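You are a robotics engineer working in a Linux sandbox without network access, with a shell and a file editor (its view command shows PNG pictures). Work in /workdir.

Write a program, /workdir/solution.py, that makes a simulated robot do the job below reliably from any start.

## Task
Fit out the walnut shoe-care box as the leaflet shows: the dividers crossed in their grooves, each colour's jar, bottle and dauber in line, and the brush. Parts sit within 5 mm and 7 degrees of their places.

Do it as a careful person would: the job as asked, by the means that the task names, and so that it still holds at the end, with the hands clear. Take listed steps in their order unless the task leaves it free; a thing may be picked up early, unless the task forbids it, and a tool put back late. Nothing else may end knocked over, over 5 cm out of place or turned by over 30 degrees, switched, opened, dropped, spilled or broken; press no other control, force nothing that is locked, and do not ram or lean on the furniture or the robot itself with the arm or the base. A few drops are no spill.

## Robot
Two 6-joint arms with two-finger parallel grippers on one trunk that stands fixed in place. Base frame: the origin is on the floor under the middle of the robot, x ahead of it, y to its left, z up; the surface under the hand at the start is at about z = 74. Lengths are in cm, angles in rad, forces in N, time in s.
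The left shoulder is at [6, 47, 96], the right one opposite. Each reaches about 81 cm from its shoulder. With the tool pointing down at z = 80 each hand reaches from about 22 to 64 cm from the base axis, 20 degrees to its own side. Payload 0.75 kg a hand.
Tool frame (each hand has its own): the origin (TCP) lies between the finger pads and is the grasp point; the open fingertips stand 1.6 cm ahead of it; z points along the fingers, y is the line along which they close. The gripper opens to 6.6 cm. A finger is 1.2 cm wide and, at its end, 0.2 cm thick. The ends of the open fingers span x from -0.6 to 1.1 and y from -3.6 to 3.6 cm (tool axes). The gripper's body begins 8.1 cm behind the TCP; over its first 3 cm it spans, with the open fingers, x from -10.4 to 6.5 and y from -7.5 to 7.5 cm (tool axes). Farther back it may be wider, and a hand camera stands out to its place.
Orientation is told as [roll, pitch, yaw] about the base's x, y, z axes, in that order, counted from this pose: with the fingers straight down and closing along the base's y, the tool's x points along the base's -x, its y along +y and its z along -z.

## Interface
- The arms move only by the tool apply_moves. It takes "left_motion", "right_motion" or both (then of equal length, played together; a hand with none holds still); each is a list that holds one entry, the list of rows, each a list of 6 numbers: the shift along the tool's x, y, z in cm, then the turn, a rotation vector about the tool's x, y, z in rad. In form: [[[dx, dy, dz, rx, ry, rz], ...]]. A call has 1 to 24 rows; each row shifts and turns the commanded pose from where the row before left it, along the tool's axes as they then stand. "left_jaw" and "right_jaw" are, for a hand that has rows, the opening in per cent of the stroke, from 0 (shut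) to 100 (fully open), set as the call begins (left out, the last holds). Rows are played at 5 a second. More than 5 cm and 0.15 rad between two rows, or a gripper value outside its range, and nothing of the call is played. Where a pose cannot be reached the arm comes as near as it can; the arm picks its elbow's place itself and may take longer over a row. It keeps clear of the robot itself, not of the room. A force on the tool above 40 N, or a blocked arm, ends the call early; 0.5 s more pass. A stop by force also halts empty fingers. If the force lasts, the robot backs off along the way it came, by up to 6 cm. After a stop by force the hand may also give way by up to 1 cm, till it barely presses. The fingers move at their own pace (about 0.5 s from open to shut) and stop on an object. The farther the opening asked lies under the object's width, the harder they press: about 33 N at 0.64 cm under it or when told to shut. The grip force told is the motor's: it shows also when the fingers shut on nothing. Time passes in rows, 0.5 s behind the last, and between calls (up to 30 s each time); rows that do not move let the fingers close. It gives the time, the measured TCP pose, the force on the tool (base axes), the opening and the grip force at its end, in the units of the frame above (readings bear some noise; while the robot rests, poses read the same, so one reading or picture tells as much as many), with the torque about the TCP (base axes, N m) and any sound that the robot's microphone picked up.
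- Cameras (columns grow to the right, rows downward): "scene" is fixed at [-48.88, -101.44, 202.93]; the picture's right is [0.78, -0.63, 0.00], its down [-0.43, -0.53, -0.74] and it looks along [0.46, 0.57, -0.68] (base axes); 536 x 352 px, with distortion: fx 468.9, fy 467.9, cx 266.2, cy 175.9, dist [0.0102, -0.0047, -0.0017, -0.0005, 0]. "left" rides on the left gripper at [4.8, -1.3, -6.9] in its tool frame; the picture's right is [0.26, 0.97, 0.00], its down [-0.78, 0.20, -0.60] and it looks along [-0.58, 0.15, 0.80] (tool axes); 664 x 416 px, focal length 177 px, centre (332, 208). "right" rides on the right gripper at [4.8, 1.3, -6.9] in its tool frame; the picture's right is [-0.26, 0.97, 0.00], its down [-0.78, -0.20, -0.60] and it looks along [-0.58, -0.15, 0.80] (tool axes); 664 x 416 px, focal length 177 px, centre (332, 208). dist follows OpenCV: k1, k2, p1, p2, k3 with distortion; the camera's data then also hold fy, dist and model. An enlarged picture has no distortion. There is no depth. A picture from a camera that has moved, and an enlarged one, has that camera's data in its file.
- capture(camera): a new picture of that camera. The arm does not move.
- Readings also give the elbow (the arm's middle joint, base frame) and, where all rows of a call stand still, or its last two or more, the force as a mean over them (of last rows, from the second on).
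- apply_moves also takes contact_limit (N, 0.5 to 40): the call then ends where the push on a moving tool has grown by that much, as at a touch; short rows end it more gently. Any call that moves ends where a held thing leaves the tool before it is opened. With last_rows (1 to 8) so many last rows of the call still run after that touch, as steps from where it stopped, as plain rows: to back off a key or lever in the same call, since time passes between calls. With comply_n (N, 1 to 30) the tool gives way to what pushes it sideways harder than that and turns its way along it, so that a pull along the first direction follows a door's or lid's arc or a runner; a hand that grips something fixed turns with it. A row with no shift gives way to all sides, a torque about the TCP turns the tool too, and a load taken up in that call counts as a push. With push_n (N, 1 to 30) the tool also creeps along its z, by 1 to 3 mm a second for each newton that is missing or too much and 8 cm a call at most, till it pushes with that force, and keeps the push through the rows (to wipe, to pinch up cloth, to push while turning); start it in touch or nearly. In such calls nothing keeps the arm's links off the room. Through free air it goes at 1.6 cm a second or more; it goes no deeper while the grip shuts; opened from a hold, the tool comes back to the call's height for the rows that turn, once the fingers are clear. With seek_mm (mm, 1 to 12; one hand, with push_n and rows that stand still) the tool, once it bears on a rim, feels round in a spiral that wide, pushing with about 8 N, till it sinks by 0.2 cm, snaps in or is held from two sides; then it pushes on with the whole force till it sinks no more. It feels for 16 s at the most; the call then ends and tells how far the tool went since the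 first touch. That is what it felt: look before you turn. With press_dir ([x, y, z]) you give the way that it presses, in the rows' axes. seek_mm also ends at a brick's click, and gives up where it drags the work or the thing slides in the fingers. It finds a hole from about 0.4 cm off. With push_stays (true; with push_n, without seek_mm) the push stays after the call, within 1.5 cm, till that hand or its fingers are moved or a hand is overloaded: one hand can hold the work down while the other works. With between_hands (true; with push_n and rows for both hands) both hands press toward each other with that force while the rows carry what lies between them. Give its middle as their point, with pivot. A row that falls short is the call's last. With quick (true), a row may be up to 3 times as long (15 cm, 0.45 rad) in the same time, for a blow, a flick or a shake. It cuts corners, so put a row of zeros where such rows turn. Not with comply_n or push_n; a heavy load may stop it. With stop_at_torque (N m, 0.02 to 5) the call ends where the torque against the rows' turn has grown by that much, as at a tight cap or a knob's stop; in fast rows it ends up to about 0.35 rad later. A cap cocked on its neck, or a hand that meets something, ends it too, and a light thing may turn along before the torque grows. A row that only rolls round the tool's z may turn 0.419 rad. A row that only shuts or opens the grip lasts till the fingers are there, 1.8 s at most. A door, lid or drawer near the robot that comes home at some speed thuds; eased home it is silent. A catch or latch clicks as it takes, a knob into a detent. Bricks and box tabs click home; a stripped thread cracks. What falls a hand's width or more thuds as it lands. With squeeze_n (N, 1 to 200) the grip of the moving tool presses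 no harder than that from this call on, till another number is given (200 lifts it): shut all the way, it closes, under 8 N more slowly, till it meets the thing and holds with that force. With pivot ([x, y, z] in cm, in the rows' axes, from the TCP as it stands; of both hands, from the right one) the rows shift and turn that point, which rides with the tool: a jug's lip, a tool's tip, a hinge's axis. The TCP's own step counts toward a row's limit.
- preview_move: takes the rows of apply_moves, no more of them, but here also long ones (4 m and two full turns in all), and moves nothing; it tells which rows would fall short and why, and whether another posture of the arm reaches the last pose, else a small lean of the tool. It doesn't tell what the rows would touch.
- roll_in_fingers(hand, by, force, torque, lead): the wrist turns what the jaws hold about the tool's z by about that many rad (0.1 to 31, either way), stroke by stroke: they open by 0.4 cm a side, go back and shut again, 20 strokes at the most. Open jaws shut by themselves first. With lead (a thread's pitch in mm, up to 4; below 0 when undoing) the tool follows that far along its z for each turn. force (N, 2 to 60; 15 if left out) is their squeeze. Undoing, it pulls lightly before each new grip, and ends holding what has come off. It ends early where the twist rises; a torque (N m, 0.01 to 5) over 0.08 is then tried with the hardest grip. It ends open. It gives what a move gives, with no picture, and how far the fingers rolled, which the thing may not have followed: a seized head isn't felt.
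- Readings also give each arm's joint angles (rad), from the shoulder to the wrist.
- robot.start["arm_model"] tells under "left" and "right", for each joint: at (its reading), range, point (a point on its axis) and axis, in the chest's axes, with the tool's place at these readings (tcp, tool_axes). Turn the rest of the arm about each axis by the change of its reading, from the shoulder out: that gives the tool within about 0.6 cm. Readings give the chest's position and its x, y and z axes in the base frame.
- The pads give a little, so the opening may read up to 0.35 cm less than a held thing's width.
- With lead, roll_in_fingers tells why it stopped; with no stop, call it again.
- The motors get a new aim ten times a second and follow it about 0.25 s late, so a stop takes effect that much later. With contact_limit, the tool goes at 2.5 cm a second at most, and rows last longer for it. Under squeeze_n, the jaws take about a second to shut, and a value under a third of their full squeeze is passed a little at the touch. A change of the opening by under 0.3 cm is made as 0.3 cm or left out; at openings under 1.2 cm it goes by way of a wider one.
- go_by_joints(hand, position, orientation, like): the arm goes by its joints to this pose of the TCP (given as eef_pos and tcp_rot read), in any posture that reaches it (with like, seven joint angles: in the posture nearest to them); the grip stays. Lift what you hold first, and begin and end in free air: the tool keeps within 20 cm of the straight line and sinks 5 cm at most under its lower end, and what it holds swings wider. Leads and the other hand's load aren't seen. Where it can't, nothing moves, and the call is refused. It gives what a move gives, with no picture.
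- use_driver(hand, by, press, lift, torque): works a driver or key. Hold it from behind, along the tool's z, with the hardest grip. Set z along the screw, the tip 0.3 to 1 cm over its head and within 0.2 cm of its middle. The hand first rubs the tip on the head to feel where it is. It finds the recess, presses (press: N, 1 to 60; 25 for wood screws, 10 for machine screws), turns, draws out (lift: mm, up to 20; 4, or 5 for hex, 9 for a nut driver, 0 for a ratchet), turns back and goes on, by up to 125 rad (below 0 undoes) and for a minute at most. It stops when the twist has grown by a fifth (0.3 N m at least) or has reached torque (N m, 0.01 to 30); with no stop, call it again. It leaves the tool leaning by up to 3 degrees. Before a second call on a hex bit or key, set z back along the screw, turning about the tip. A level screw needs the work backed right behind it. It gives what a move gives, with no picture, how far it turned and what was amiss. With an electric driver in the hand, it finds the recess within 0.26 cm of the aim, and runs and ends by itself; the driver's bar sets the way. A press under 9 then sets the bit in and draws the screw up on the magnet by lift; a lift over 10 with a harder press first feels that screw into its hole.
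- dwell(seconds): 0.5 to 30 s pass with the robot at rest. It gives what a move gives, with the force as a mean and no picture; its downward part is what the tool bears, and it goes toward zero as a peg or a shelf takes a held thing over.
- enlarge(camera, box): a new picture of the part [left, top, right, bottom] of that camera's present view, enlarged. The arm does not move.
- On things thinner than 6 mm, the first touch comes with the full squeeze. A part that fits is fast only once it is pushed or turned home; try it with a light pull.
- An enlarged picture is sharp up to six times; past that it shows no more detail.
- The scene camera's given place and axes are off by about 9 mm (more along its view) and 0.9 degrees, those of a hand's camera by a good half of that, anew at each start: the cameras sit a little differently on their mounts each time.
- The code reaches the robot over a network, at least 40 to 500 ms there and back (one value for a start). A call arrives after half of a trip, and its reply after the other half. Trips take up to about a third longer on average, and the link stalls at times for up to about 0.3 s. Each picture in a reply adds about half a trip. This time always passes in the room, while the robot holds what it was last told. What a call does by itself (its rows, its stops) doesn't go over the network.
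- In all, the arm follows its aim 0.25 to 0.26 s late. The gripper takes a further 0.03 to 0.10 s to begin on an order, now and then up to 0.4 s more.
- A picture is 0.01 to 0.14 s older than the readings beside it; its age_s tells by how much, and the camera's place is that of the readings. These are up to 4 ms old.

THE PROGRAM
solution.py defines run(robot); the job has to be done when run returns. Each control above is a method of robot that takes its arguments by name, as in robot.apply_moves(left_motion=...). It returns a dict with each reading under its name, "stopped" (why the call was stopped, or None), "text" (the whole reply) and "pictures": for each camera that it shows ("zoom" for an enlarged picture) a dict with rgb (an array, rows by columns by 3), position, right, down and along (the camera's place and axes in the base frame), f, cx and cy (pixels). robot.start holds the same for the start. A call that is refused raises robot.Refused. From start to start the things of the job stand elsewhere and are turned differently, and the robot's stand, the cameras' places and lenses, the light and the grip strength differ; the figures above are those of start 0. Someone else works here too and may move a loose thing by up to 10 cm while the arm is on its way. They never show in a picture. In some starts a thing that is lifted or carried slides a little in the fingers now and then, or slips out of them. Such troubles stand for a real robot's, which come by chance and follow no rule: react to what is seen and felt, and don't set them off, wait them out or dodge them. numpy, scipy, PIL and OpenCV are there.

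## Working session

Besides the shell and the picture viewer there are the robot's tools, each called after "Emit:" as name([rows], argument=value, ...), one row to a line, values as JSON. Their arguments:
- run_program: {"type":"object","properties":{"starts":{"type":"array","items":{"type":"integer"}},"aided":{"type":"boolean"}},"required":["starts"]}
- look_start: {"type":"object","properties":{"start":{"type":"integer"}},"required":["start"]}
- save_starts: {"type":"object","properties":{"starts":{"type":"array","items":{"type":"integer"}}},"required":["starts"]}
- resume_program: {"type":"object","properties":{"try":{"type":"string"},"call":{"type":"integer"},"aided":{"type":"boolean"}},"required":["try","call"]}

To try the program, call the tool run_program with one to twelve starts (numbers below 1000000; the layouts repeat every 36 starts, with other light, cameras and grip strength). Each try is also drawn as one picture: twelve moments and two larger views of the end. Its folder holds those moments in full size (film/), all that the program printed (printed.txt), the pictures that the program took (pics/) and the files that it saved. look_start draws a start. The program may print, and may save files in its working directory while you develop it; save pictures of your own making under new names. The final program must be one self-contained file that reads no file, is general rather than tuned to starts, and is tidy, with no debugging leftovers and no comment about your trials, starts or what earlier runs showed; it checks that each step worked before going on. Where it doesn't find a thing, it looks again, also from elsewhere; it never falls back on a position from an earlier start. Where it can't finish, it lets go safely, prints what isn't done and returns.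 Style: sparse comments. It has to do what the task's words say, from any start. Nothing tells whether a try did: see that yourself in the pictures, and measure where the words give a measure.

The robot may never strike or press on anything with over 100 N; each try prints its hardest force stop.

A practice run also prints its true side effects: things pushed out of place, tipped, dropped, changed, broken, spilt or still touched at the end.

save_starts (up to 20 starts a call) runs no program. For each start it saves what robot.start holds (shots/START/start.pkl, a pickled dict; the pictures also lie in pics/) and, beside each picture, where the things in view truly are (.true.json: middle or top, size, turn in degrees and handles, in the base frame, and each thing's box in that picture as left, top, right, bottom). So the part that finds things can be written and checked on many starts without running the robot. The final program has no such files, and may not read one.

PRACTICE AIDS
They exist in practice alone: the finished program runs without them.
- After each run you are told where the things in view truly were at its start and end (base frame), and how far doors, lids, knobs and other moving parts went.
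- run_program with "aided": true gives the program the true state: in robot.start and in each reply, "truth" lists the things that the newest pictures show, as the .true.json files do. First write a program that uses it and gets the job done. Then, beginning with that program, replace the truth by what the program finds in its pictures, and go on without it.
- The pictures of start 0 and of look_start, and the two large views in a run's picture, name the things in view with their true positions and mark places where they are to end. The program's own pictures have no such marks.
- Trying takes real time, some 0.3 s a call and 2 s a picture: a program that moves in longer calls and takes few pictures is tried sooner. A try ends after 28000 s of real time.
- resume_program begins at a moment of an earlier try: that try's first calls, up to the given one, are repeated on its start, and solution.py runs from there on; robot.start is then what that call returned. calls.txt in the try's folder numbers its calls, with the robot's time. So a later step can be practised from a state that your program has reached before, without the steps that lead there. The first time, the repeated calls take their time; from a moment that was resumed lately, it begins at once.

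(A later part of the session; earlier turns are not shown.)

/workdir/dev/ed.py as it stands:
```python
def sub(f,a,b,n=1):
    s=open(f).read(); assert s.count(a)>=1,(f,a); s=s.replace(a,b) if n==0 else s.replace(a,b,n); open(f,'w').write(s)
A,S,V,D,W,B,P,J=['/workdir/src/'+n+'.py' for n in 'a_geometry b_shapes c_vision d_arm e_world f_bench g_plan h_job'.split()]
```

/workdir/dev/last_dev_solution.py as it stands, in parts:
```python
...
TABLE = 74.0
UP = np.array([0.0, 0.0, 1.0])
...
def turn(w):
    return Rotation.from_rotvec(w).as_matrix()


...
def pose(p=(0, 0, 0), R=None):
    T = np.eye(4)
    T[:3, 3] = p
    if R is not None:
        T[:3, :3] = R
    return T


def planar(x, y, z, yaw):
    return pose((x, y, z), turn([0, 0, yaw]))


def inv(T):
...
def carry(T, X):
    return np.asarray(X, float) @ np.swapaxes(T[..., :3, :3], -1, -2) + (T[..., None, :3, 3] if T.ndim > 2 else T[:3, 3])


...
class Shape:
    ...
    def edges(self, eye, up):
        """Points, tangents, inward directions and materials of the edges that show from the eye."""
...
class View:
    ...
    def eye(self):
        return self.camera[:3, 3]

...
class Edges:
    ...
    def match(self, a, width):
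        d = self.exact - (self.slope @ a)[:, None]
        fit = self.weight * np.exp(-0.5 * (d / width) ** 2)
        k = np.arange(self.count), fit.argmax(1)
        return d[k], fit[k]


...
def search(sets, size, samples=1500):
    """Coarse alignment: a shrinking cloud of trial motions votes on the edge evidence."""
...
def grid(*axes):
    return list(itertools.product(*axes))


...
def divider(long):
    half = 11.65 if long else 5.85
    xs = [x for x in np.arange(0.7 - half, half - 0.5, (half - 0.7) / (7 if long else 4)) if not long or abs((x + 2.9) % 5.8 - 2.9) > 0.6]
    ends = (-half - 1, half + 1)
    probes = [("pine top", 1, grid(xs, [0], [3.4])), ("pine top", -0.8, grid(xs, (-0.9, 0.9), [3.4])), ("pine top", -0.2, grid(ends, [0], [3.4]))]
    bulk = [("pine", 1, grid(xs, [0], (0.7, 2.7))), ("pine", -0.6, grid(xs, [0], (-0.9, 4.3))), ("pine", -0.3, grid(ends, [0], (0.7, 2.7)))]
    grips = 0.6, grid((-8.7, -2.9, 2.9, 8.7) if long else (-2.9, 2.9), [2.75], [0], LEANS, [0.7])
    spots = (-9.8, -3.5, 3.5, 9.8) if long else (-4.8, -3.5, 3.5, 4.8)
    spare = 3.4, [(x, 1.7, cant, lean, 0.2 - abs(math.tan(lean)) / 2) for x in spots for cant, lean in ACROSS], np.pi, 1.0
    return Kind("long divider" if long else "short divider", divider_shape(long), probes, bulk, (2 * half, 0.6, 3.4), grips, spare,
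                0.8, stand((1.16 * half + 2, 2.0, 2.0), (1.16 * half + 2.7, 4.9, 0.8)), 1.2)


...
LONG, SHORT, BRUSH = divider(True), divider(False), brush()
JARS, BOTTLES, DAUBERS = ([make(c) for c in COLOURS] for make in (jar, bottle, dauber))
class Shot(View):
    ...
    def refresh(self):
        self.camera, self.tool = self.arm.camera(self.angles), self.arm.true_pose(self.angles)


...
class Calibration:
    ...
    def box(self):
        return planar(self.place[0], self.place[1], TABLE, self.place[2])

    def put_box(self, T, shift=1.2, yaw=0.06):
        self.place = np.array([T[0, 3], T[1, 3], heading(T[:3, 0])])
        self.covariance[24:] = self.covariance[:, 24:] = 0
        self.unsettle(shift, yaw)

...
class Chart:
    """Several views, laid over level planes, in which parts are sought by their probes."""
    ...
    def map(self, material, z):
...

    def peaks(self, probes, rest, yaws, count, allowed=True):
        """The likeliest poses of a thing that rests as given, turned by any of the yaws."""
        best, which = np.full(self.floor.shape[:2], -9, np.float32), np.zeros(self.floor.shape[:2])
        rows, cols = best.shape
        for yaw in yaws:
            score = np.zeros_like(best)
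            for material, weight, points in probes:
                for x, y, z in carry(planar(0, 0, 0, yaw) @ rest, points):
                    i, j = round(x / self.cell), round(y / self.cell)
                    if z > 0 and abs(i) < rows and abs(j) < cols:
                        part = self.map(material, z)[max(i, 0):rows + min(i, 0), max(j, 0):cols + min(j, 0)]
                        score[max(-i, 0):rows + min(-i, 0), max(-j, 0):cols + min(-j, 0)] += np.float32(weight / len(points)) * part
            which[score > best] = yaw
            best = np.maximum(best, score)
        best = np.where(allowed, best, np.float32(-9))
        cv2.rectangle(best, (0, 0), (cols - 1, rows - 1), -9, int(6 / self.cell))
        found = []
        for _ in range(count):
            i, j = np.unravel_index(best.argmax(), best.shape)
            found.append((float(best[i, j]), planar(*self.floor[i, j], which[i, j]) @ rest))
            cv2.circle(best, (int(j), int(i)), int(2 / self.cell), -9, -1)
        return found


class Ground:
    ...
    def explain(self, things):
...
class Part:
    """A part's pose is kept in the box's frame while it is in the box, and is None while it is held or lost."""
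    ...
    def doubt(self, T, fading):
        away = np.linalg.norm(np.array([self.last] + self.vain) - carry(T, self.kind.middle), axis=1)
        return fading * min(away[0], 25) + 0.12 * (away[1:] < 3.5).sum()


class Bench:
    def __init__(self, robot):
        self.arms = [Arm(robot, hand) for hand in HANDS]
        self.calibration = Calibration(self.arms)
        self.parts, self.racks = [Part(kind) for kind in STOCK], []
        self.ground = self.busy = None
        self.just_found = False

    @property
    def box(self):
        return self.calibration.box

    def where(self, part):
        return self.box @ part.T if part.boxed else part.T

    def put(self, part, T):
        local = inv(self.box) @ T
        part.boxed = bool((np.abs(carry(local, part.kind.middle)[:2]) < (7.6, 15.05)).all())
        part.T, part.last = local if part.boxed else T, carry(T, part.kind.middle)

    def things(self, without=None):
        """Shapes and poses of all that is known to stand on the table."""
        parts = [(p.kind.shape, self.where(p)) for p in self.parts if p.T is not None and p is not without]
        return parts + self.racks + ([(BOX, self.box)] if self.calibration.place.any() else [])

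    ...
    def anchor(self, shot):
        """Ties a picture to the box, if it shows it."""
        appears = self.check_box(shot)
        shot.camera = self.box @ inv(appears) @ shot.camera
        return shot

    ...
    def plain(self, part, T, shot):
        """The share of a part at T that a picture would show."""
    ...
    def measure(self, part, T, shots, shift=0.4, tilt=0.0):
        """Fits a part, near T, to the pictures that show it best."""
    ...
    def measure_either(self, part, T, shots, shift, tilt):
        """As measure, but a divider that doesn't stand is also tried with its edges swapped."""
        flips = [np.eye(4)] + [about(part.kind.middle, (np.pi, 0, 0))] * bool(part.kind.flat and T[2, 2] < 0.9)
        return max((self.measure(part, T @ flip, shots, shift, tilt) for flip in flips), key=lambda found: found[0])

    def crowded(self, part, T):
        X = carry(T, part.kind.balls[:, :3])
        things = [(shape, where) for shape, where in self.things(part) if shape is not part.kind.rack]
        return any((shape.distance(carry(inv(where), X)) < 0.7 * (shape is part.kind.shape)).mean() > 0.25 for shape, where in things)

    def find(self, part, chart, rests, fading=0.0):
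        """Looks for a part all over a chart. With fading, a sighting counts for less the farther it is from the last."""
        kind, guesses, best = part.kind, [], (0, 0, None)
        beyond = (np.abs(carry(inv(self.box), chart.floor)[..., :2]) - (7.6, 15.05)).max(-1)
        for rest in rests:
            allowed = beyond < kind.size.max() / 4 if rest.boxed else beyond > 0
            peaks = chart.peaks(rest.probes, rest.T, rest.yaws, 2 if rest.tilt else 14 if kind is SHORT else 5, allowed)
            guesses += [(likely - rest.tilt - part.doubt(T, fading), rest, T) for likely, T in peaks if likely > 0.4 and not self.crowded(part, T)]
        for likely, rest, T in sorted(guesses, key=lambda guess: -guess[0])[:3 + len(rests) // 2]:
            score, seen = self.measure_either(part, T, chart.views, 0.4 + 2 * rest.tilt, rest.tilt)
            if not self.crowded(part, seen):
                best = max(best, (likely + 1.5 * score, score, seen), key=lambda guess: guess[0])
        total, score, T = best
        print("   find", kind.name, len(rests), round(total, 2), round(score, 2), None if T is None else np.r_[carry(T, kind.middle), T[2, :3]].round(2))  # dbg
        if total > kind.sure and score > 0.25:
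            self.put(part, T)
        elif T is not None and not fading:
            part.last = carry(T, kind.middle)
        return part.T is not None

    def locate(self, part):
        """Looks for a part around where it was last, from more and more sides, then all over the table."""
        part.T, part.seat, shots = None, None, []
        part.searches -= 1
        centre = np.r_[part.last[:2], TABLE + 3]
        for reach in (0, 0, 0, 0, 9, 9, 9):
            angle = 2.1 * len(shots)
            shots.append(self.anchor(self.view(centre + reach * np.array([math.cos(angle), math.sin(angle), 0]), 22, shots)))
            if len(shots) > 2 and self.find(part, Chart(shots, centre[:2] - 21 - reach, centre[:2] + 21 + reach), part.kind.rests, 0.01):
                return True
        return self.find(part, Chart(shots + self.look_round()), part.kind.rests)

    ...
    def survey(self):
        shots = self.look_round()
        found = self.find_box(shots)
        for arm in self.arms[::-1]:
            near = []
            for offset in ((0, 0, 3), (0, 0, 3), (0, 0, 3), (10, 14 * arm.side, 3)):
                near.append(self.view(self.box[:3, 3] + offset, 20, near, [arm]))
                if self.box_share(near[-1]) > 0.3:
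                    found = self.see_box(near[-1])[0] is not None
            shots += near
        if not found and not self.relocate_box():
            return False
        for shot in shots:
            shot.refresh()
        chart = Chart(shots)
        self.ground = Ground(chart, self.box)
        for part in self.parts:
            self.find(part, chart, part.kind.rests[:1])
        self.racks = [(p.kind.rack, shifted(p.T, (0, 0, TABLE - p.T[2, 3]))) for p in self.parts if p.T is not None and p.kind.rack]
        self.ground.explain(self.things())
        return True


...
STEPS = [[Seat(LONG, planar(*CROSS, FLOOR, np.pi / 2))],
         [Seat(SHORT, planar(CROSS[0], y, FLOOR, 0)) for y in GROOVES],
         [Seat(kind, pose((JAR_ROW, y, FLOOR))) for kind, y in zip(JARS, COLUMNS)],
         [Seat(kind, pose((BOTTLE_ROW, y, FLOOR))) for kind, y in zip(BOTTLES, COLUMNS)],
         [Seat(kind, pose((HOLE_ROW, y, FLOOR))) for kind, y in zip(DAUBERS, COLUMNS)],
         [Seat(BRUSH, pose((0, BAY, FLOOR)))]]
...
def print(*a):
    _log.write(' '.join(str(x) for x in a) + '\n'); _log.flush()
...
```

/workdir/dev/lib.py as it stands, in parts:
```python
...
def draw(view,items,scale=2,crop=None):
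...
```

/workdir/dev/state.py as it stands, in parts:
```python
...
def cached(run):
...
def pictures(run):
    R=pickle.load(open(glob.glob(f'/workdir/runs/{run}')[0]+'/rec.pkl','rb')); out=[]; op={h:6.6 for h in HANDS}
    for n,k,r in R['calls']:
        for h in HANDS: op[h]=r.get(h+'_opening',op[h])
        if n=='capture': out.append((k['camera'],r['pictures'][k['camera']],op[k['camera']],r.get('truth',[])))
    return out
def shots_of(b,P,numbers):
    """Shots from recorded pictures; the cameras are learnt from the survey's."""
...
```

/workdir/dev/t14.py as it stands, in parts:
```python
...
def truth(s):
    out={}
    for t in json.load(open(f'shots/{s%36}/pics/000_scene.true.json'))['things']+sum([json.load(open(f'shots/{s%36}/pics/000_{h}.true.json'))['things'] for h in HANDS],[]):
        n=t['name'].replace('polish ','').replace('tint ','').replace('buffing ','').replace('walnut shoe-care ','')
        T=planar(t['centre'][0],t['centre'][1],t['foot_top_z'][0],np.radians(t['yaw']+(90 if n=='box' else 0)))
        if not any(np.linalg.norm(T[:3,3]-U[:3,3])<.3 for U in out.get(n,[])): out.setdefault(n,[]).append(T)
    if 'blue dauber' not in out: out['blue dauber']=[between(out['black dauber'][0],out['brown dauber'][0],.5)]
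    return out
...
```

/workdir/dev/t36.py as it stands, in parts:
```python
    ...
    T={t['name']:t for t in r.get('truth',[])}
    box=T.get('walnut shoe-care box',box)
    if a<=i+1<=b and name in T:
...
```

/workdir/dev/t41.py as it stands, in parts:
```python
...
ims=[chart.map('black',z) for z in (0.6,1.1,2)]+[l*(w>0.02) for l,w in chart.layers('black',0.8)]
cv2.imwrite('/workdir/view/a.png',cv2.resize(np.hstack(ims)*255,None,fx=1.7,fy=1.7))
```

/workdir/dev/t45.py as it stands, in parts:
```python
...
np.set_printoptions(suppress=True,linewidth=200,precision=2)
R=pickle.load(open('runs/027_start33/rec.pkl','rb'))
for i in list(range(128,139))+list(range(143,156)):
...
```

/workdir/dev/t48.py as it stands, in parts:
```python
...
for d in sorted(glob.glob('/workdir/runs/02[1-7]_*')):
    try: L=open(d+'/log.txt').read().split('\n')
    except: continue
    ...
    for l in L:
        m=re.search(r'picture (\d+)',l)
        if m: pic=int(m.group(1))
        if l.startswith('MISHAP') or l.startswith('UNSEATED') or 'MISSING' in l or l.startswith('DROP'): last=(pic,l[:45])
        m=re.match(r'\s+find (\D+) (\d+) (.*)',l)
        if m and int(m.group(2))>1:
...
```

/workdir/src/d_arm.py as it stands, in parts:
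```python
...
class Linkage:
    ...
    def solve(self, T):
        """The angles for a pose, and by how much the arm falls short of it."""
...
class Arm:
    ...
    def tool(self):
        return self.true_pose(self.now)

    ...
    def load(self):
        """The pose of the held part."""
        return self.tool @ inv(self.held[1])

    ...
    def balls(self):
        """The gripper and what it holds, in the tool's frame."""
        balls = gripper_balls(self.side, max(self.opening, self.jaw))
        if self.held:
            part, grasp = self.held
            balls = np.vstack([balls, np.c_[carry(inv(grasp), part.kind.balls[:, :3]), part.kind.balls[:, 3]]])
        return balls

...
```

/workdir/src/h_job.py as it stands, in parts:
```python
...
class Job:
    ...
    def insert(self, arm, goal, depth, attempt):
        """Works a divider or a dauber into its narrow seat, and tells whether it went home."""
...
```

```bash
cd /workdir && cat > dev/cases.py <<'EOF'
from state import *
import re,os
def listing():
    out=[]
    for d in sorted(glob.glob('/workdir/runs/0[2-9][0-9]_*')):
        if d[14:17]<'021' or not os.path.exists(d+'/log.txt'): continue
        pic=0; seen=set(); last=None; start=None; prev=-9
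        for l in open(d+'/log.txt').read().split('\n'):
            m=re.search(r'picture (\d+)',l)
            if m: pic=int(m.group(1))
            m=re.match(r'\s+find (\D+) (\d+) (.*)',l)
            if m and int(m.group(2))>1:
                if m.group(1) not in seen: out.append((d[14:],m.group(1),pic))
                seen.add(m.group(1))
    return out
def T_of(t,kind):
    return np.array(t['centre'])
def build(run,name,pic):
    f=f'/workdir/dev/cache/case_{run}_{pic}.pkl'
    b=cached(run); P=pictures(run)
    g=f'/workdir/dev/cache/cam_{run}.pkl'
    if os.path.exists(g):
        for a,(a.mount,a.cast,a.level) in []: pass
        for a,v in zip(b.arms,pickle.load(open(g,'rb'))): a.mount,a.cast,a.level=v
        b.learnt=1; b.calibration.covariance*=0.02
    with contextlib.redirect_stdout(io.StringIO()):
        first=shots_of(b,P,range(1,21))
    pickle.dump([(a.mount,a.cast,a.level) for a in b.arms],open(g,'wb'))
    def truth_at(k):
        D={}
        for j in range(k):
            L=P[j][3]; sh=[t for t in L if t['name']=='short divider']
            for t in L: D[t['name'].replace(' polish','').replace(' tint','')]=t
            if len(sh)==3 or 'shorts' not in D: D['shorts']=sh
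            elif sh and j>=k-3: D['some']=sh
        return D
    D0,D=truth_at(20),truth_at(pic)
    if 'walnut shoe-care box' not in D: return None
    def boxT(t): return planar(*t['centre'][:2],TABLE,np.radians(t['yaw']+90))
    off=b.box@inv(boxT(D0['walnut shoe-care box']))
    b.home=[(p.kind,b.where(p)) for p in b.parts if p.T is not None]
    b.calibration.put_box(off@boxT(D['walnut shoe-care box']),0.3,0.02)
    part=None; shorts=list(D['shorts']); want=[]
    seats=[s for step in STEPS for s in step]
    for p in b.parts:
        if p.kind is SHORT:
            if not shorts: continue
            t=min(shorts,key=lambda t:np.linalg.norm(carry(off,t['centre'])-p.last)); shorts.remove(t)
        else: t=D.get(p.kind.name) or D.get('shoe brush') if p.kind is BRUSH else D.get(p.kind.name)
        if t is None: continue
        c=carry(off,t['centre']); p.truth=c,t['tilt']
        s=[s for s in seats if s.kind is p.kind and np.linalg.norm(carry(b.where(s),p.kind.middle)-c)<0.9 and t['tilt']<8]
        if s: b.put(p,b.where(s[0])); p.seat=s[0]
        elif np.linalg.norm(c-p.last)>1.5 and p.kind.name!=name:
            if t['tilt']<8 and p.kind.round: b.put(p,pose(c-p.kind.middle))
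            else: p.T=None
    with contextlib.redirect_stdout(io.StringIO()):
        shots=shots_of(b,P,range(pic-2,pic+1))
        for s in shots:
            try: b.anchor(s)
            except BoxMoved: pass
    # where the views were aimed
    A=sum(np.eye(3)-np.outer(s.tool[:3,2],s.tool[:3,2]) for s in shots)+np.diag([0,0,9.]); v=sum((np.eye(3)-np.outer(s.tool[:3,2],s.tool[:3,2]))@carry(s.tool,(2.5,0,0)) for s in shots)+np.array([0,0,9*77.])
    centre=np.linalg.solve(A,v)
    cands=[p for p in b.parts if p.kind.name==name and (p.seat is None or name!='short divider')]
    if not cands: return None
    part=min(cands,key=lambda p:np.linalg.norm(getattr(p,'truth',(p.last,))[0]-centre))
    part.T=part.seat=None; part.last=centre+2*UP
    b.first=first
    return b,part,shots,centre
EOF
cat > dev/t49.py <<'EOF'
from cases import *
sel=sys.argv[1] if len(sys.argv)>1 else '.'
half=int(sys.argv[2]) if len(sys.argv)>2 else -1
for n,(run,name,pic) in enumerate(listing()):
    if not re.search(sel,run+' '+name) or half>=0 and n%2!=half: continue
    r=build(run,name,pic)
    if r is None: continue
    b,part,shots,c=r
    if run=='027_start33': part.vain=[part.truth[0]]*2
    t0=time.time(); o=io.StringIO(); chart=Chart(shots,c[:2]-21,c[:2]+21)
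    with contextlib.redirect_stdout(o): ok=b.find(part,chart,part.kind.rests,0.01)
    t1=time.time()-t0
    tr=getattr(part,'truth',None); w=o.getvalue().strip().split('\n')[-1].split(name)[1].split()[1:3]
    msg='%-12s %-14s %s'%(run,name,w)
    if ok and tr: T=b.where(part); msg+=' err %.1f tilt %d/%d'%(np.linalg.norm(carry(T,part.kind.middle)-tr[0]),np.degrees(np.arccos(min(1,T[2,2]))),tr[1])
    elif not ok: msg+=' NOT FOUND (%.0f away)'%(np.linalg.norm(tr[0][:2]-c[:2]) if tr else -1)
    neg=[]
    if os.environ.get('NEG'):
        if tr and not ok and part.kind.round and tr[1]<8: b.put(part,pose(tr[0]-part.kind.middle))
        for kind in ([LONG,SHORT,JARS[0],DAUBERS[0],BRUSH],[SHORT,JARS[1],DAUBERS[1],BOTTLES[0]])[n//2%2]:
            if part.T is None and kind is part.kind: continue
            g=Part(kind); g.last=part.last; o=io.StringIO()
            with contextlib.redirect_stdout(o): b.find(g,chart,kind.rests,0.01)
            neg.append('%s %s%s'%(kind.name,o.getvalue().strip().split('\n')[-1].split(kind.name)[1].split()[1],'!!' if g.T is not None else ''))
    print(msg,'%.0fs'%t1,' | '.join(neg),flush=True)
EOF
cd dev && export OMP_NUM_THREADS=1 OPENBLAS_NUM_THREADS=1; (NEG=1 timeout 570 python3 t49.py '^02[1-3]' > /tmp/o1 2>&1 &  NEG=1 timeout 570 python3 t49.py '^02[4-7]' > /tmp/o2 2>&1; wait); cat /tmp/o1 /tmp/o2
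```

```text
021_start11  red dauber     ['0.25', '0.08'] NOT FOUND (23 away) 0s long divider 0.7 | short divider 0.86 | black jar 0.49 | black dauber 0.49 | brush 0.75
021_start11  red bottle     ['1.91', '0.65'] err 0.1 tilt 0/0 1s long divider 0.43 | short divider 0.84 | black jar 0.83 | black dauber 0.92 | brush 0
021_start3   black jar      ['1.31', '0.48'] err 0.3 tilt 0/0 1s short divider 1.03 | brown jar 0.69 | brown dauber 0.53 | black bottle 0.89
021_start3   black dauber   ['0.82', '0.39'] NOT FOUND (3 away) 1s short divider 0.86 | brown jar 0.66 | brown dauber 0.76 | black bottle 1.02
021_start7   long divider   ['1.25', '0.49'] err 0.1 tilt 0/0 5s long divider 0.92 | short divider 1.2 | black jar 0.88 | black dauber 0.77 | brush 0.84
021_start7   blue bottle    ['2.02', '0.73'] err 0.1 tilt 0/0 1s long divider 0.86 | short divider 1.17 | black jar 0.92 | black dauber 0.79 | brush 0
021_start7   black dauber   ['1.61', '0.64'] err 0.1 tilt 85/87 1s short divider 1.23!! | brown jar 0.55 | brown dauber 0.48 | black bottle 0.74
021_start8   black bottle   ['1.97', '0.72'] err 0.4 tilt 0/0 1s short divider 1.17 | brown jar 0.51 | brown dauber 0.73 | black bottle 0.61
022_start15  long divider   ['1.93', '0.72'] err 0.2 tilt 89/90 6s long divider 0.7 | short divider 1.17 | black jar 1.07 | black dauber 0.92 | brush 0.72
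022_start16  short divider  ['1.76', '0.65'] err 0.4 tilt 0/0 3s long divider 1.14 | short divider 1.5!! | black jar 0.98 | black dauber 0.77 | brush 0
022_start16  brown jar      ['1.7', '0.54'] err 0.4 tilt 0/0 1s short divider 0.88 | brown jar 0 | brown dauber 0.34 | black bottle 0.53
022_start16  black jar      ['1.61', '0.59'] err 0.5 tilt 0/0 1s short divider 1.0 | brown jar 0.57 | brown dauber 0.75 | black bottle 0.43
022_start19  red dauber     ['1.4', '0.46'] err 0.6 tilt 0/8 1s long divider 0.96 | short divider 1.36!! | black jar 0.53 | black dauber 0.49 | brush 0
022_start3   blue jar       ['1.76', '0.55'] err 0.3 tilt 0/0 1s long divider 0.77 | short divider 1.0 | black jar 0.68 | black dauber 0.48 | brush 0
023_start15  brown jar      ['1.78', '0.6'] err 0.1 tilt 0/0 1s short divider 1.19 | brown jar 0.3 | brown dauber 0.75 | black bottle 0.83
023_start15  black dauber   ['1.13', '0.54'] err 0.1 tilt 86/85 1s short divider 1.27!! | brown jar 0.58 | brown dauber 0.53 | black bottle 0.76
023_start16  red bottle     ['1.84', '0.62'] err 0.1 tilt 0/0 1s long divider 0.51 | short divider 0.9 | black jar 1.22 | black dauber 0.7 | brush 0
023_start26  short divider  ['1.66', '0.63'] err 0.2 tilt 0/0 3s long divider 0.94 | short divider 1.56!! | black jar 0.94 | black dauber 0.97 | brush 0.63
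023_start26  blue dauber    ['1.41', '0.44'] 1s short divider 1.13 | brown jar 0.51 | brown dauber 0.57 | black bottle 0.68
023_start26  brush          ['1.51', '0.55'] 3s short divider 1.77!! | brown jar 0 | brown dauber 0.6 | black bottle 0.84
023_start3   black jar      ['1.41', '0.54'] err 0.3 tilt 0/0 1s long divider 0.37 | short divider 1.23!! | black jar 0.65 | black dauber 0.63 | brush 0
023_start7   red jar        ['1.57', '0.51'] err 0.1 tilt 0/0 1s long divider 1.49!! | short divider 1.31!! | black jar 0.92 | black dauber 0.91 | brush 0.78
023_start7   long divider   ['1.88', '0.72'] err 0.1 tilt 89/90 7s short divider 1.46!! | brown jar 0.72 | brown dauber 0.86 | black bottle 0.85
024_start28  red jar        ['1.65', '0.55'] err 0.1 tilt 0/0 1s short divider 1.26!! | brown jar 0.34 | brown dauber 0.52 | black bottle 0.71
024_start29  blue jar       ['1.69', '0.54'] err 0.2 tilt 0/0 1s long divider 0.8 | short divider 0.94 | black jar 0.77 | black dauber 0.53 | brush 0
024_start7   blue jar       ['1.79', '0.61'] err 0.1 tilt 0/0 1s long divider 0.7 | short divider 1.49!! | black jar 0.66 | black dauber 0.72 | brush 0
025_start30  long divider   ['1.92', '0.81'] err 0.3 tilt 90/90 6s short divider 1.49!! | brown jar 0 | brown dauber 0.85 | black bottle 0.71
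025_start31  short divider  ['1.97', '0.75'] err 0.1 tilt 89/90 3s short divider 1.09 | brown jar 0.4 | brown dauber 1.0 | black bottle 0.78
026_start30  long divider   ['1.87', '0.77'] err 0.3 tilt 91/90 7s long divider 1.07 | short divider 1.51!! | black jar 0.91 | black dauber 1.09 | brush 0
026_start30  black bottle   ['1.82', '0.65'] err 0.3 tilt 0/0 1s short divider 0.56 | brown jar 0.56 | brown dauber 1.1!! | black bottle 0.81
026_start32  blue bottle    ['1.65', '0.63'] err 0.1 tilt 90/90 1s short divider 1.15 | brown jar 0.47 | brown dauber 0.59 | black bottle 0.8
026_start33  short divider  ['1.89', '0.72'] err 0.2 tilt 89/90 3s long divider 1.32!! | short divider 1.83!! | black jar 0.74 | black dauber 0.64 | brush 0.53
026_start33  black jar      ['1.65', '0.54'] err 0.1 tilt 0/0 1s long divider 0.94 | short divider 1.15 | black jar 0.68 | black dauber 0.74 | brush 0
026_start35  blue jar       ['1.74', '0.59'] err 0.3 tilt 0/0 1s short divider 0.93 | brown jar 0.37 | brown dauber 0.68 | black bottle 0.69
026_start35  black dauber   ['1.63', '0.62'] err 0.4 tilt 84/87 1s short divider 0.9 | brown jar 0.5 | brown dauber 0.75 | black bottle 0.68
027_start1   short divider  ['1.86', '0.75'] err 0.3 tilt 93/73 4s long divider 0.99 | short divider 1.85!! | black jar 0.83 | black dauber 0.68 | brush 0.86
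027_start1   black dauber   ['1.48', '0.57'] err 0.5 tilt 87/87 1s long divider 0.79 | short divider 1.22!! | black jar 0.83 | black dauber 0.72 | brush 0
027_start2   black jar      ['1.19', '0.33'] NOT FOUND (1 away) 1s short divider 0.94 | brown jar 0 | brown dauber 0.45 | black bottle 0.99
027_start33  short divider  ['1.42', '0.52'] err 6.2 tilt 46/0 3s short divider 1.54!! | brown jar 0.12 | brown dauber 0.34 | black bottle 0.68
027_start36  brush          ['1.5', '0.52'] 3s long divider 0.92 | short divider 1.21!! | black jar 0.73 | black dauber 0.91 | brush 0
027_start37  long divider   ['1.66', '0.65'] err 0.1 tilt 76/75 6s long divider 0 | short divider 1.66!! | black jar 0.92 | black dauber 0.83 | brush 1.05
```

```bash
cd /workdir/dev && cat > t50.py <<'EOF'
from cases import *
L=[c for c in listing() if (c[0],c[1]) in [('022_start16','short divider'),('023_start26','short divider'),('023_start26','brush'),('024_start7','blue jar'),('026_start30','long divider'),('026_start33','short divider'),('027_start1','short divider'),('027_start37','long divider'),('023_start7','long divider')]]
ims=[]
for run,name,pic in L:
    b,part,shots,c=build(run,name,pic); chart=Chart(shots,c[:2]-21,c[:2]+21)
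    with contextlib.redirect_stdout(io.StringIO()): b.find(part,chart,part.kind.rests,0.01)
    g=Part(SHORT); g.last=part.last; print(run,end=' '); b.find(g,chart,SHORT.rests,0.01)
    if g.T is None: continue
    T=b.where(g); s=max(shots,key=lambda s:b.plain(g,T,s))
    ims.append(draw(s,[(SHORT.shape,T)],2,(420,330)))
ims+=[ims[0]*0]*(-len(ims)%3)
cv2.imwrite('/workdir/view/a.png',np.vstack([np.hstack(ims[i:i+3]) for i in range(0,len(ims),3)]))
EOF
python3 t50.py
```

```text
022_start16    find short divider 28 1.45 0.53 [ 37.63 -29.09  74.76   0.08  -0.71  -0.7 ]
023_start26    find short divider 28 1.56 0.57 [ 47.99 -33.57  75.99   0.     0.     1.  ]
023_start26    find short divider 28 1.82 0.82 [ 44.05 -34.15  73.69   0.     0.7    0.72]
023_start7    find short divider 28 1.48 0.71 [ 51.9  -34.99  77.06  -0.06  -0.73  -0.68]
024_start7    find short divider 28 1.49 0.71 [47.8   3.03 80.58 -0.03 -0.09  0.99]
026_start30    find short divider 28 1.47 0.66 [ 30.14 -22.85  74.33   0.01  -0.91  -0.42]
026_start33    find short divider 28 1.83 0.74 [ 29.86 -23.72  76.46   0.     0.     1.  ]
027_start1    find short divider 28 1.85 0.7 [ 33.   -34.23  76.54   0.     0.     1.  ]
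027_start37    find short divider 28 1.69 0.71 [ 31.18 -13.87  74.05   0.05   0.98   0.21]
```

View /workdir/view/a.png

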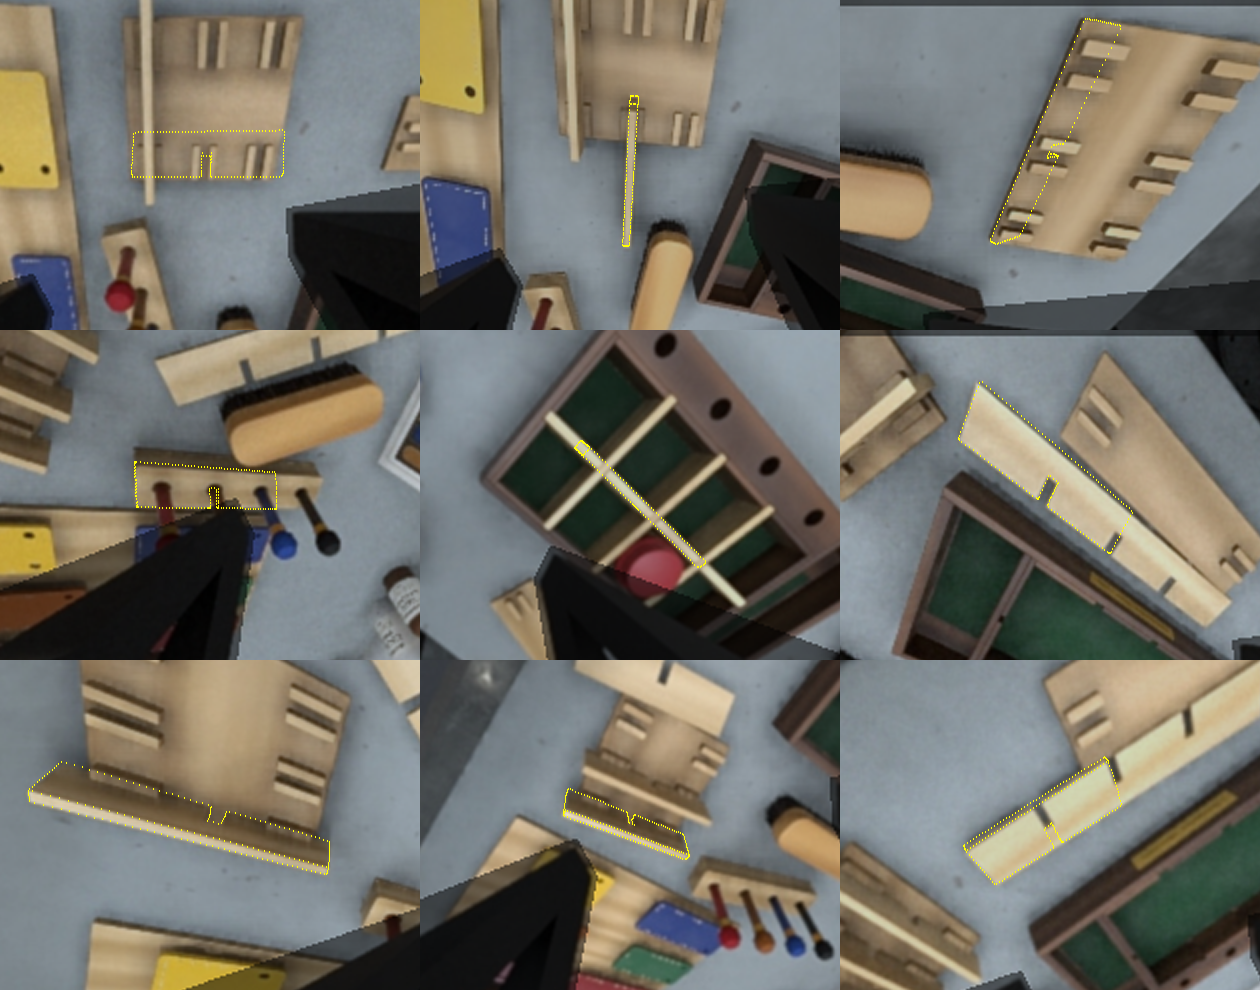

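```bash
cd /workdir/dev && cat > t51.py <<'EOF'
from cases import *
ims=[]
for run,name,pic in [('027_start2','black jar',49),('021_start3','black dauber',159),('023_start15','black dauber',90)]:
    b,part,shots,c=build(run,name,pic); chart=Chart(shots,c[:2]-21,c[:2]+21); kind=part.kind
    def rate(probes,T):
        out=[]
        for m,w,pts in probes:
            X=carry(T,pts); ij=np.rint((X[:,:2]-chart.floor[0,0,:2])/chart.cell).astype(int)
            out.append(np.mean([chart.map(m,z-TABLE)[i,j] if z>TABLE else 0 for (i,j),z in zip(ij,X[:,2])]))
        return np.array(out), np.dot(out,[p[1] for p in probes])
    res=[]; t0=time.time()
    for tilt,az in grid((0.45,0.9,1.35),np.arange(8)*np.pi/4):
        T=pose(part.truth[0]+(0.8,0,-0.5),turn([0,0,az])@turn([0,tilt,0]))@pose(-kind.middle)
        s,T=b.measure(part,T,shots,0.9,0.2); res.append((s,T))
    res.sort(key=lambda r:-r[0]); print(run,time.time()-t0,part.truth)
    for s,T in res[:5]: print('  ',round(s,2),carry(T,kind.middle),T[:3,2],rate(kind.bulk,T))
    ims.append(np.hstack([draw(s,[(kind.shape,res[0][1])],2,(400,300)) for s in shots]))
cv2.imwrite('/workdir/view/a.png',np.vstack(ims))
EOF
python3 t51.py
```

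```text
027_start2 1.9775192737579346 (array([39.273,  8.507, 79.   ]), 51)
   0.55 [39.538  8.404 78.881] [-0.768  0.024  0.64 ] (array([0.959, 0.441, 0.526], dtype=float32), np.float64(0.4872653126716614))
   0.54 [39.539  8.386 78.785] [-0.75   0.026  0.661] (array([0.961, 0.447, 0.545], dtype=float32), np.float64(0.4765176594257355))
   0.54 [39.534  8.434 78.906] [-0.773  0.     0.635] (array([0.96 , 0.455, 0.499], dtype=float32), np.float64(0.5098378568887711))
   0.47 [39.403  8.184 78.576] [-0.629  0.155  0.762] (array([0.967, 0.625, 0.57 ], dtype=float32), np.float64(0.49947731494903574))
   0.41 [38.328  8.804 78.496] [ 0.149 -0.214  0.965] (array([0.963, 0.796, 0.506], dtype=float32), np.float64(0.5755087196826936))
021_start3 1.7557322978973389 (array([56.44 , -0.724, 79.7  ]), 76)
   0.52 [56.524 -0.714 79.605] [-0.961 -0.024  0.276] (array([0.654, 0.978, 0.186, 0.468], dtype=float32), np.float64(0.3377667978405954))
   0.52 [56.448 -0.719 79.587] [-0.949 -0.067  0.309] (array([0.641, 0.972, 0.006, 0.454], dtype=float32), np.float64(0.2908755892887712))
   0.42 [56.544 -0.788 79.683] [-0.983  0.104  0.154] (array([0.695, 0.928, 0.003, 0.472], dtype=float32), np.float64(0.2705752154579386))
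   0.37 [57.091 -1.407 80.186] [-0.838 -0.257  0.481] (array([0.157, 0.93 , 0.005, 0.496], dtype=float32), np.float64(0.033082784898579076))
   0.32 [57.074  0.251 78.439] [-0.436 -0.631  0.641] (array([0.424, 0.688, 0.005, 0.479], dtype=float32), np.float64(0.03618903611786661))
023_start15 1.725057601928711 (array([58.785, -1.443, 79.1  ]), 85)
   0.6 [60.45  -0.471 76.487] [-0.076  0.692  0.718] (array([0.839, 0.408, 0.006, 0.405]), np.float64(0.13603549173826146))
   0.54 [58.859 -1.506 79.159] [0.305 0.95  0.064] (array([0.844, 0.523, 0.254, 0.457], dtype=float32), np.float64(0.2187629848718644))
   0.53 [60.19  -0.989 77.023] [-0.022  0.813  0.582] (array([0.873, 0.535, 0.004, 0.371]), np.float64(0.2470421716726075))
   0.53 [58.875 -1.513 79.135] [0.298 0.952 0.073] (array([0.841, 0.521, 0.254, 0.479], dtype=float32), np.float64(0.19440672099590306))
   0.38 [60.725 -2.186 78.019] [-0.182  0.805  0.564] (array([0.364, 0.263, 0.009, 0.325], dtype=float32), np.float64(-0.045787651836872056))
```

View /workdir/view/a.png

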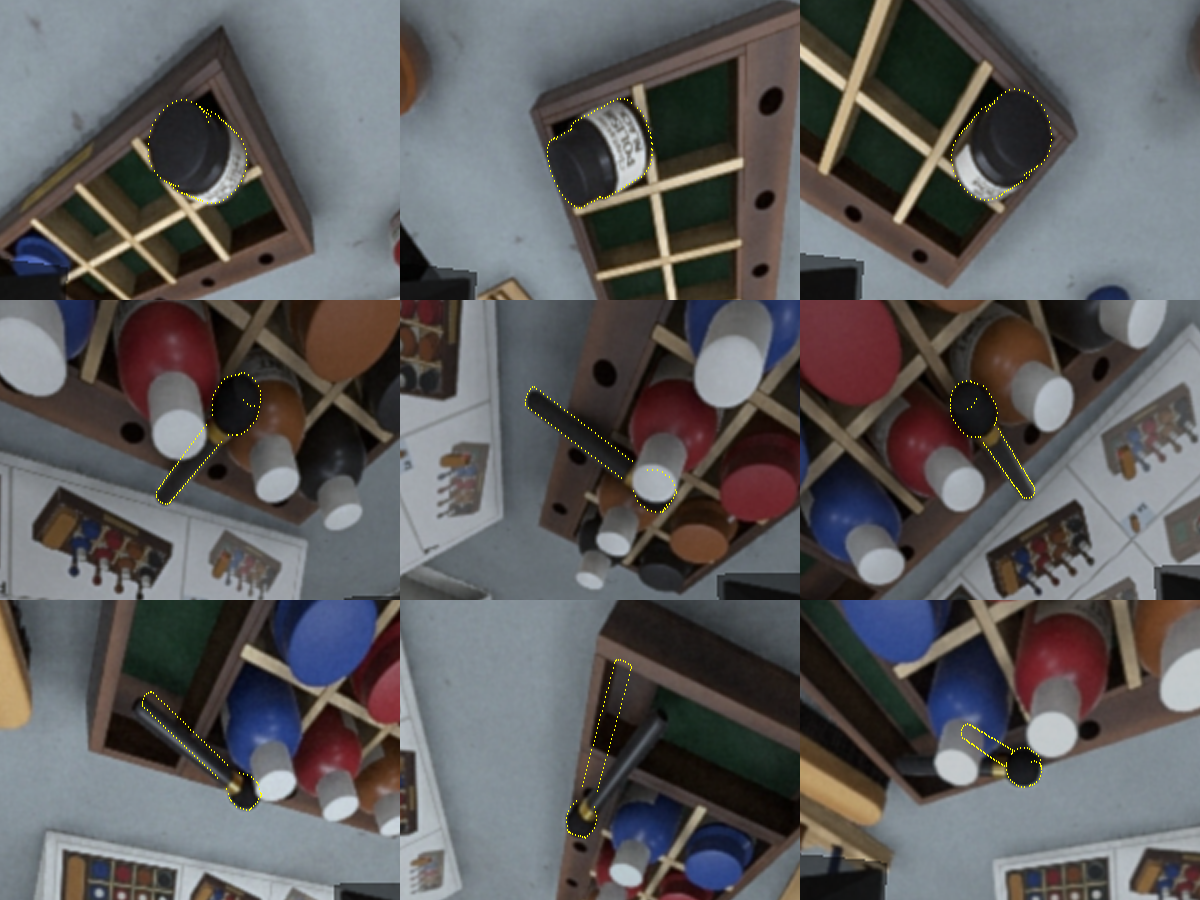

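```bash
cd /workdir && cp -r src src_027 && python3 - <<'EOF'
import sys,re; sys.path.insert(0,'dev')
from ed import *
s=open(B).read()
a=s.index('    def find(self, part, chart, rests'); b=s.index('    def locate(self, part)')
s=s[:a]+'''    def sighting(self, part, T, chart, probes, shift, tilt):
        """Fits a part near T and rates it by colours and edges. What looked the same in the first pictures is a fixture."""
        kind = part.kind
        score, T = self.measure_either(part, T, chart.views, shift, tilt)
        middle, sunk = carry(T, kind.middle), TABLE - (carry(T, kind.balls[:, :3])[:, 2] - kind.balls[:, 3]).min()
        if score < 0.25 or self.crowded(part, T):
            return 0, T
        rating = chart.rate(probes, T) + 1.5 * score - max(sunk - 0.3, 0)
        if self.first and rating > 1 and not any(other is kind and np.linalg.norm(middle - home) < 2 for other, home in self.homes):
            rating -= 1.5 * max(self.measure(part, T, self.first, 0.15, 0.02)[0] - 0.25, 0)
        return rating, T

    def find(self, part, chart, rests, fading=0.0):
        """Looks for a part all over a chart. With fading, a sighting counts for less the farther it is from the last."""
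        kind, guesses = part.kind, []
        beyond = (np.abs(carry(inv(self.box), chart.floor)[..., :2]) - (7.6, 15.05)).max(-1)
        for rest in rests:
            allowed = beyond < kind.size.max() / 4 if rest.boxed else beyond > 0
            peaks = chart.peaks(rest.probes, rest.T, rest.yaws, 2 if rest.tilt else 14 if kind is SHORT else 5, allowed)
            guesses += [(likely - rest.tilt - part.doubt(T, fading), rest, T) for likely, T in peaks if likely > 0.3 and not self.crowded(part, T)]
        guesses = sorted(guesses, key=lambda guess: -guess[0])[:3 + len(rests) // 2]
        found = [self.sighting(part, T, chart, rest.probes, 0.4 + 2 * rest.tilt, rest.tilt) for _, rest, T in guesses]
        if not found:
            return False
        rating, T = max(found, key=lambda sighting: sighting[0] - part.doubt(sighting[1], fading))
        if self.first and kind.round and rating < kind.sure + 0.3:
            head = kind.size[2] - 1.2
            for tilt, azimuth in grid((0.45, 0.9, 1.35), np.arange(10) * np.pi / 5):
                askew = pose(carry(T, head * UP), turn([0, 0, azimuth]) @ turn([0, tilt, 0])) @ pose(-head * UP)
                found.append(self.sighting(part, askew, chart, kind.bulk, 0.9, 0.2))
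        rating, T = max(((rating - part.doubt(T, fading), T) for rating, T in found), key=lambda sighting: sighting[0])
        print("   find", kind.name, len(rests), round(rating, 2), 0, np.r_[carry(T, kind.middle), T[2, :3]].round(2))  # dbg
        if rating > kind.sure:
            self.put(part, T)
        elif not fading:
            part.last = carry(T, kind.middle)
        return part.T is not None

'''+s[b:]
open(B,'w').write(s)
sub(B,'''        self.ground = self.busy = None
''','''        self.ground = self.busy = None
        self.first, self.homes = [], []  # the survey's pictures, and where it found the parts
''')
sub(B,'''        self.ground.explain(self.things())
''','''        self.ground.explain(self.things())
        self.first, self.homes = shots, [(part.kind, part.last) for part in self.parts if part.T is not None]
''')
sub(B,'0.12 * (away[1:] < 3.5).sum()','0.08 * (away[1:] < 3.5).sum()')
sub(W,'''    def peaks(self, probes''','''    def rate(self, probes, T):
        total = 0.0
        for material, weight, points in probes:
            for x, y, z in carry(T, points) - self.floor[0, 0]:
                i, j = np.clip(np.rint([x / self.cell, y / self.cell]), 0, np.array(self.floor.shape[:2]) - 1).astype(int)
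                total += weight / len(points) * self.map(material, z)[i, j] if z > 0 else 0
        return total

    def peaks(self, probes''')
sub('dev/cases.py',"b.home=[(p.kind,b.where(p)) for p in b.parts if p.T is not None]","b.homes=[(p.kind,p.last) for p in b.parts if p.T is not None]")
sub('dev/cases.py',"    b.first=first\n","    b.first=first\n    for s in first: s.arm.error,e=cached(run).arms[b.arms.index(s.arm)].error,s.arm.error; s.refresh(); s.arm.error=e\n")
sub('dev/cases.py',"def listing():","def rating(o,name):\n    t=o.getvalue().strip().split('\\n')[-1]\n    return t.split(name)[1].split()[1] if name in t else '-'\ndef listing():")
sub('dev/t49.py',"w=o.getvalue().strip().split('\\n')[-1].split(name)[1].split()[1:3]","w=rating(o,name)")
sub('dev/t49.py',"o.getvalue().strip().split('\\n')[-1].split(kind.name)[1].split()[1]","rating(o,kind.name)")
EOF
cd dev;  export OMP_NUM_THREADS=1 OPENBLAS_NUM_THREADS=1; (NEG=1 timeout 575 python3 t49.py '^02[1-3]' > /tmp/o1 2>&1 &  NEG=1 timeout 575 python3 t49.py '^02[4-7]' > /tmp/o2 2>&1; wait); cat /tmp/o1 /tmp/o2 | sed 's/ divider//g; s/black /bk /g; s/brown /br /g'
```

```text
021_start11  red dauber     -0.08 NOT FOUND (23 away) 3s long 0.73 | short 1.02 | bk jar 0.6 | bk dauber -0.05 | brush 0.87
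021_start11  red bottle     1.93 err 0.1 tilt 0/0 1s long 0.4 | short 0.89 | bk jar -0.05 | bk dauber 0.86 | brush -0.15
021_start3   bk jar      1.31 err 0.3 tilt 0/0 5s short 0.73 | br jar 0.55 | br dauber 0.59 | bk bottle 0.85
021_start3   bk dauber   0.49 NOT FOUND (3 away) 4s short 0.99 | br jar 0.65 | br dauber 0.7 | bk bottle 1.02
021_start7   long   1.24 err 0.1 tilt 0/0 6s long 0.83 | short 0.68 | bk jar -0.1 | bk dauber 0.69 | brush 0.89
021_start7   blue bottle    2.01 err 0.1 tilt 0/0 1s long 0.62 | short 0.91 | bk jar 0.66 | bk dauber 0.72 | brush -0.17
021_start7   bk dauber   1.33 err 0.1 tilt 85/87 4s short 1.2!! | br jar 0.61 | br dauber 0.51 | bk bottle -0.03
021_start8   bk bottle   1.97 err 0.4 tilt 0/0 2s short 0.94 | br jar 0.74 | br dauber -0.09 | bk bottle 0.59
022_start15  long   1.97 err 0.2 tilt 88/90 8s long 0.58 | short 1.55!! | bk jar 1.11 | bk dauber 0.66 | brush 0.74
022_start16  short  1.74 err 0.7 tilt 0/0 5s long 0.84 | short 1.15 | bk jar 0.75 | bk dauber 0.85 | brush -0.19
022_start16  br jar      1.7 err 0.4 tilt 0/0 1s short 0.65 | br jar -0.16 | br dauber -0.01 | bk bottle -0.15
022_start16  bk jar      1.6 err 0.5 tilt 0/0 2s short 0.8 | br jar 0.71 | br dauber 0.8 | bk bottle 0.37
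022_start19  red dauber     1.39 err 0.7 tilt 0/8 4s long 0.89 | short 1.02 | bk jar 0.59 | bk dauber 0.17 | brush -0.09
022_start3   blue jar       1.76 err 0.3 tilt 0/0 1s long 0.61 | short 0.88 | bk jar -0.03 | bk dauber -0.08 | brush -0.17
023_start15  br jar      1.78 err 0.1 tilt 0/0 1s short 0.86 | br jar 0.43 | br dauber 0.45 | bk bottle 0.89
023_start15  bk dauber   0.97 NOT FOUND (3 away) 3s short 1.3!! | br jar 0.71 | br dauber 0.52 | bk bottle 0.91
023_start16  red bottle     1.82 err 0.1 tilt 0/0 1s long 0.57 | short 0.81 | bk jar 1.17 | bk dauber 0.65 | brush -0.11
023_start26  short  1.65 err 0.2 tilt 0/0 5s long 0.93 | short 1.58!! | bk jar 0.87 | bk dauber 0.83 | brush 0.82
023_start26  blue dauber    1.64 4s short 1.06 | br jar 0.6 | br dauber 0.52 | bk bottle 0.58
023_start26  brush          1.51 3s short 1.45!! | br jar 0.46 | br dauber 0.5 | bk bottle 0.88
023_start3   bk jar      1.39 err 0.3 tilt 0/0 7s long 0.38 | short 0.77 | bk jar -0.19 | bk dauber 0.54 | brush -0.24
023_start7   red jar        1.57 err 0.1 tilt 0/0 2s long 1.46!! | short 1.23!! | bk jar 1.17 | bk dauber 1.04 | brush 0.77
023_start7   long   1.91 err 0.1 tilt 89/90 8s short 1.11 | br jar 0.43 | br dauber 0.85 | bk bottle -0.01
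024_start28  red jar        1.61 err 0.1 tilt 0/0 2s short 1.1 | br jar -0.17 | br dauber -0.18 | bk bottle 0.53
024_start29  blue jar       1.69 err 0.2 tilt 0/0 2s long 0.69 | short 0.94 | bk jar 0.92 | bk dauber 0.52 | brush -0.13
024_start7   blue jar       1.78 err 0.1 tilt 0/0 2s long 0.67 | short 1.49!! | bk jar -0.07 | bk dauber -0.04 | brush -0.15
025_start30  long   2.1 err 0.2 tilt 81/90 9s short 0.87 | br jar 0.46 | br dauber 0.95 | bk bottle 0.74
025_start31  short  1.97 err 0.1 tilt 89/90 5s short 1.22!! | br jar 0.63 | br dauber 1.15!! | bk bottle -0.02
026_start30  long   2.04 err 0.3 tilt 79/90 9s long 0.06 | short -0.04 | bk jar 0.62 | bk dauber 0.8 | brush -0.14
026_start30  bk bottle   1.79 err 0.3 tilt 0/0 1s short 0.91 | br jar 0.59 | br dauber 1.15!! | bk bottle 0.7
026_start32  blue bottle    1.66 err 0.1 tilt 90/90 2s short 1.11 | br jar -0.13 | br dauber 0.62 | bk bottle -0.01
026_start33  short  1.89 err 0.2 tilt 89/90 5s long 0.83 | short 1.74!! | bk jar -0.05 | bk dauber 1.01 | brush 0.5
026_start33  bk jar      1.58 err 0.1 tilt 0/0 2s long 0.9 | short 0.99 | bk jar 0.49 | bk dauber 0.83 | brush -
026_start35  blue jar       1.74 err 0.3 tilt 0/0 2s short 0.85 | br jar 0.6 | br dauber 0.88 | bk bottle -0.14
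026_start35  bk dauber   1.34 err 0.3 tilt 84/87 4s short 0.81 | br jar 0.48 | br dauber 0.61 | bk bottle 0.48
027_start1   short  1.83 err 0.3 tilt 89/73 5s long 0.85 | short 1.81!! | bk jar -0.07 | bk dauber 0.79 | brush 1.12
027_start1   bk dauber   1.0 NOT FOUND (6 away) 3s long 0.74 | short 1.12 | bk jar 0.03 | brush -0.16
027_start2   bk jar      1.31 err 0.3 tilt 49/51 8s short 0.98 | br jar 0.4 | br dauber 0.54 | bk bottle -0.01
027_start33  short  1.43 err 0.1 tilt 0/0 4s short 1.29!! | br jar -0.17 | br dauber 0.4 | bk bottle -0.07
027_start36  brush          1.38 4s long 0.6 | short 1.05 | bk jar -0.03 | bk dauber 0.5 | brush -0.1
027_start37  long   1.74 err 0.2 tilt 64/75 9s long -0.0 | short 1.22!! | bk jar 0.67 | bk dauber 0.73 | brush 1.02
```

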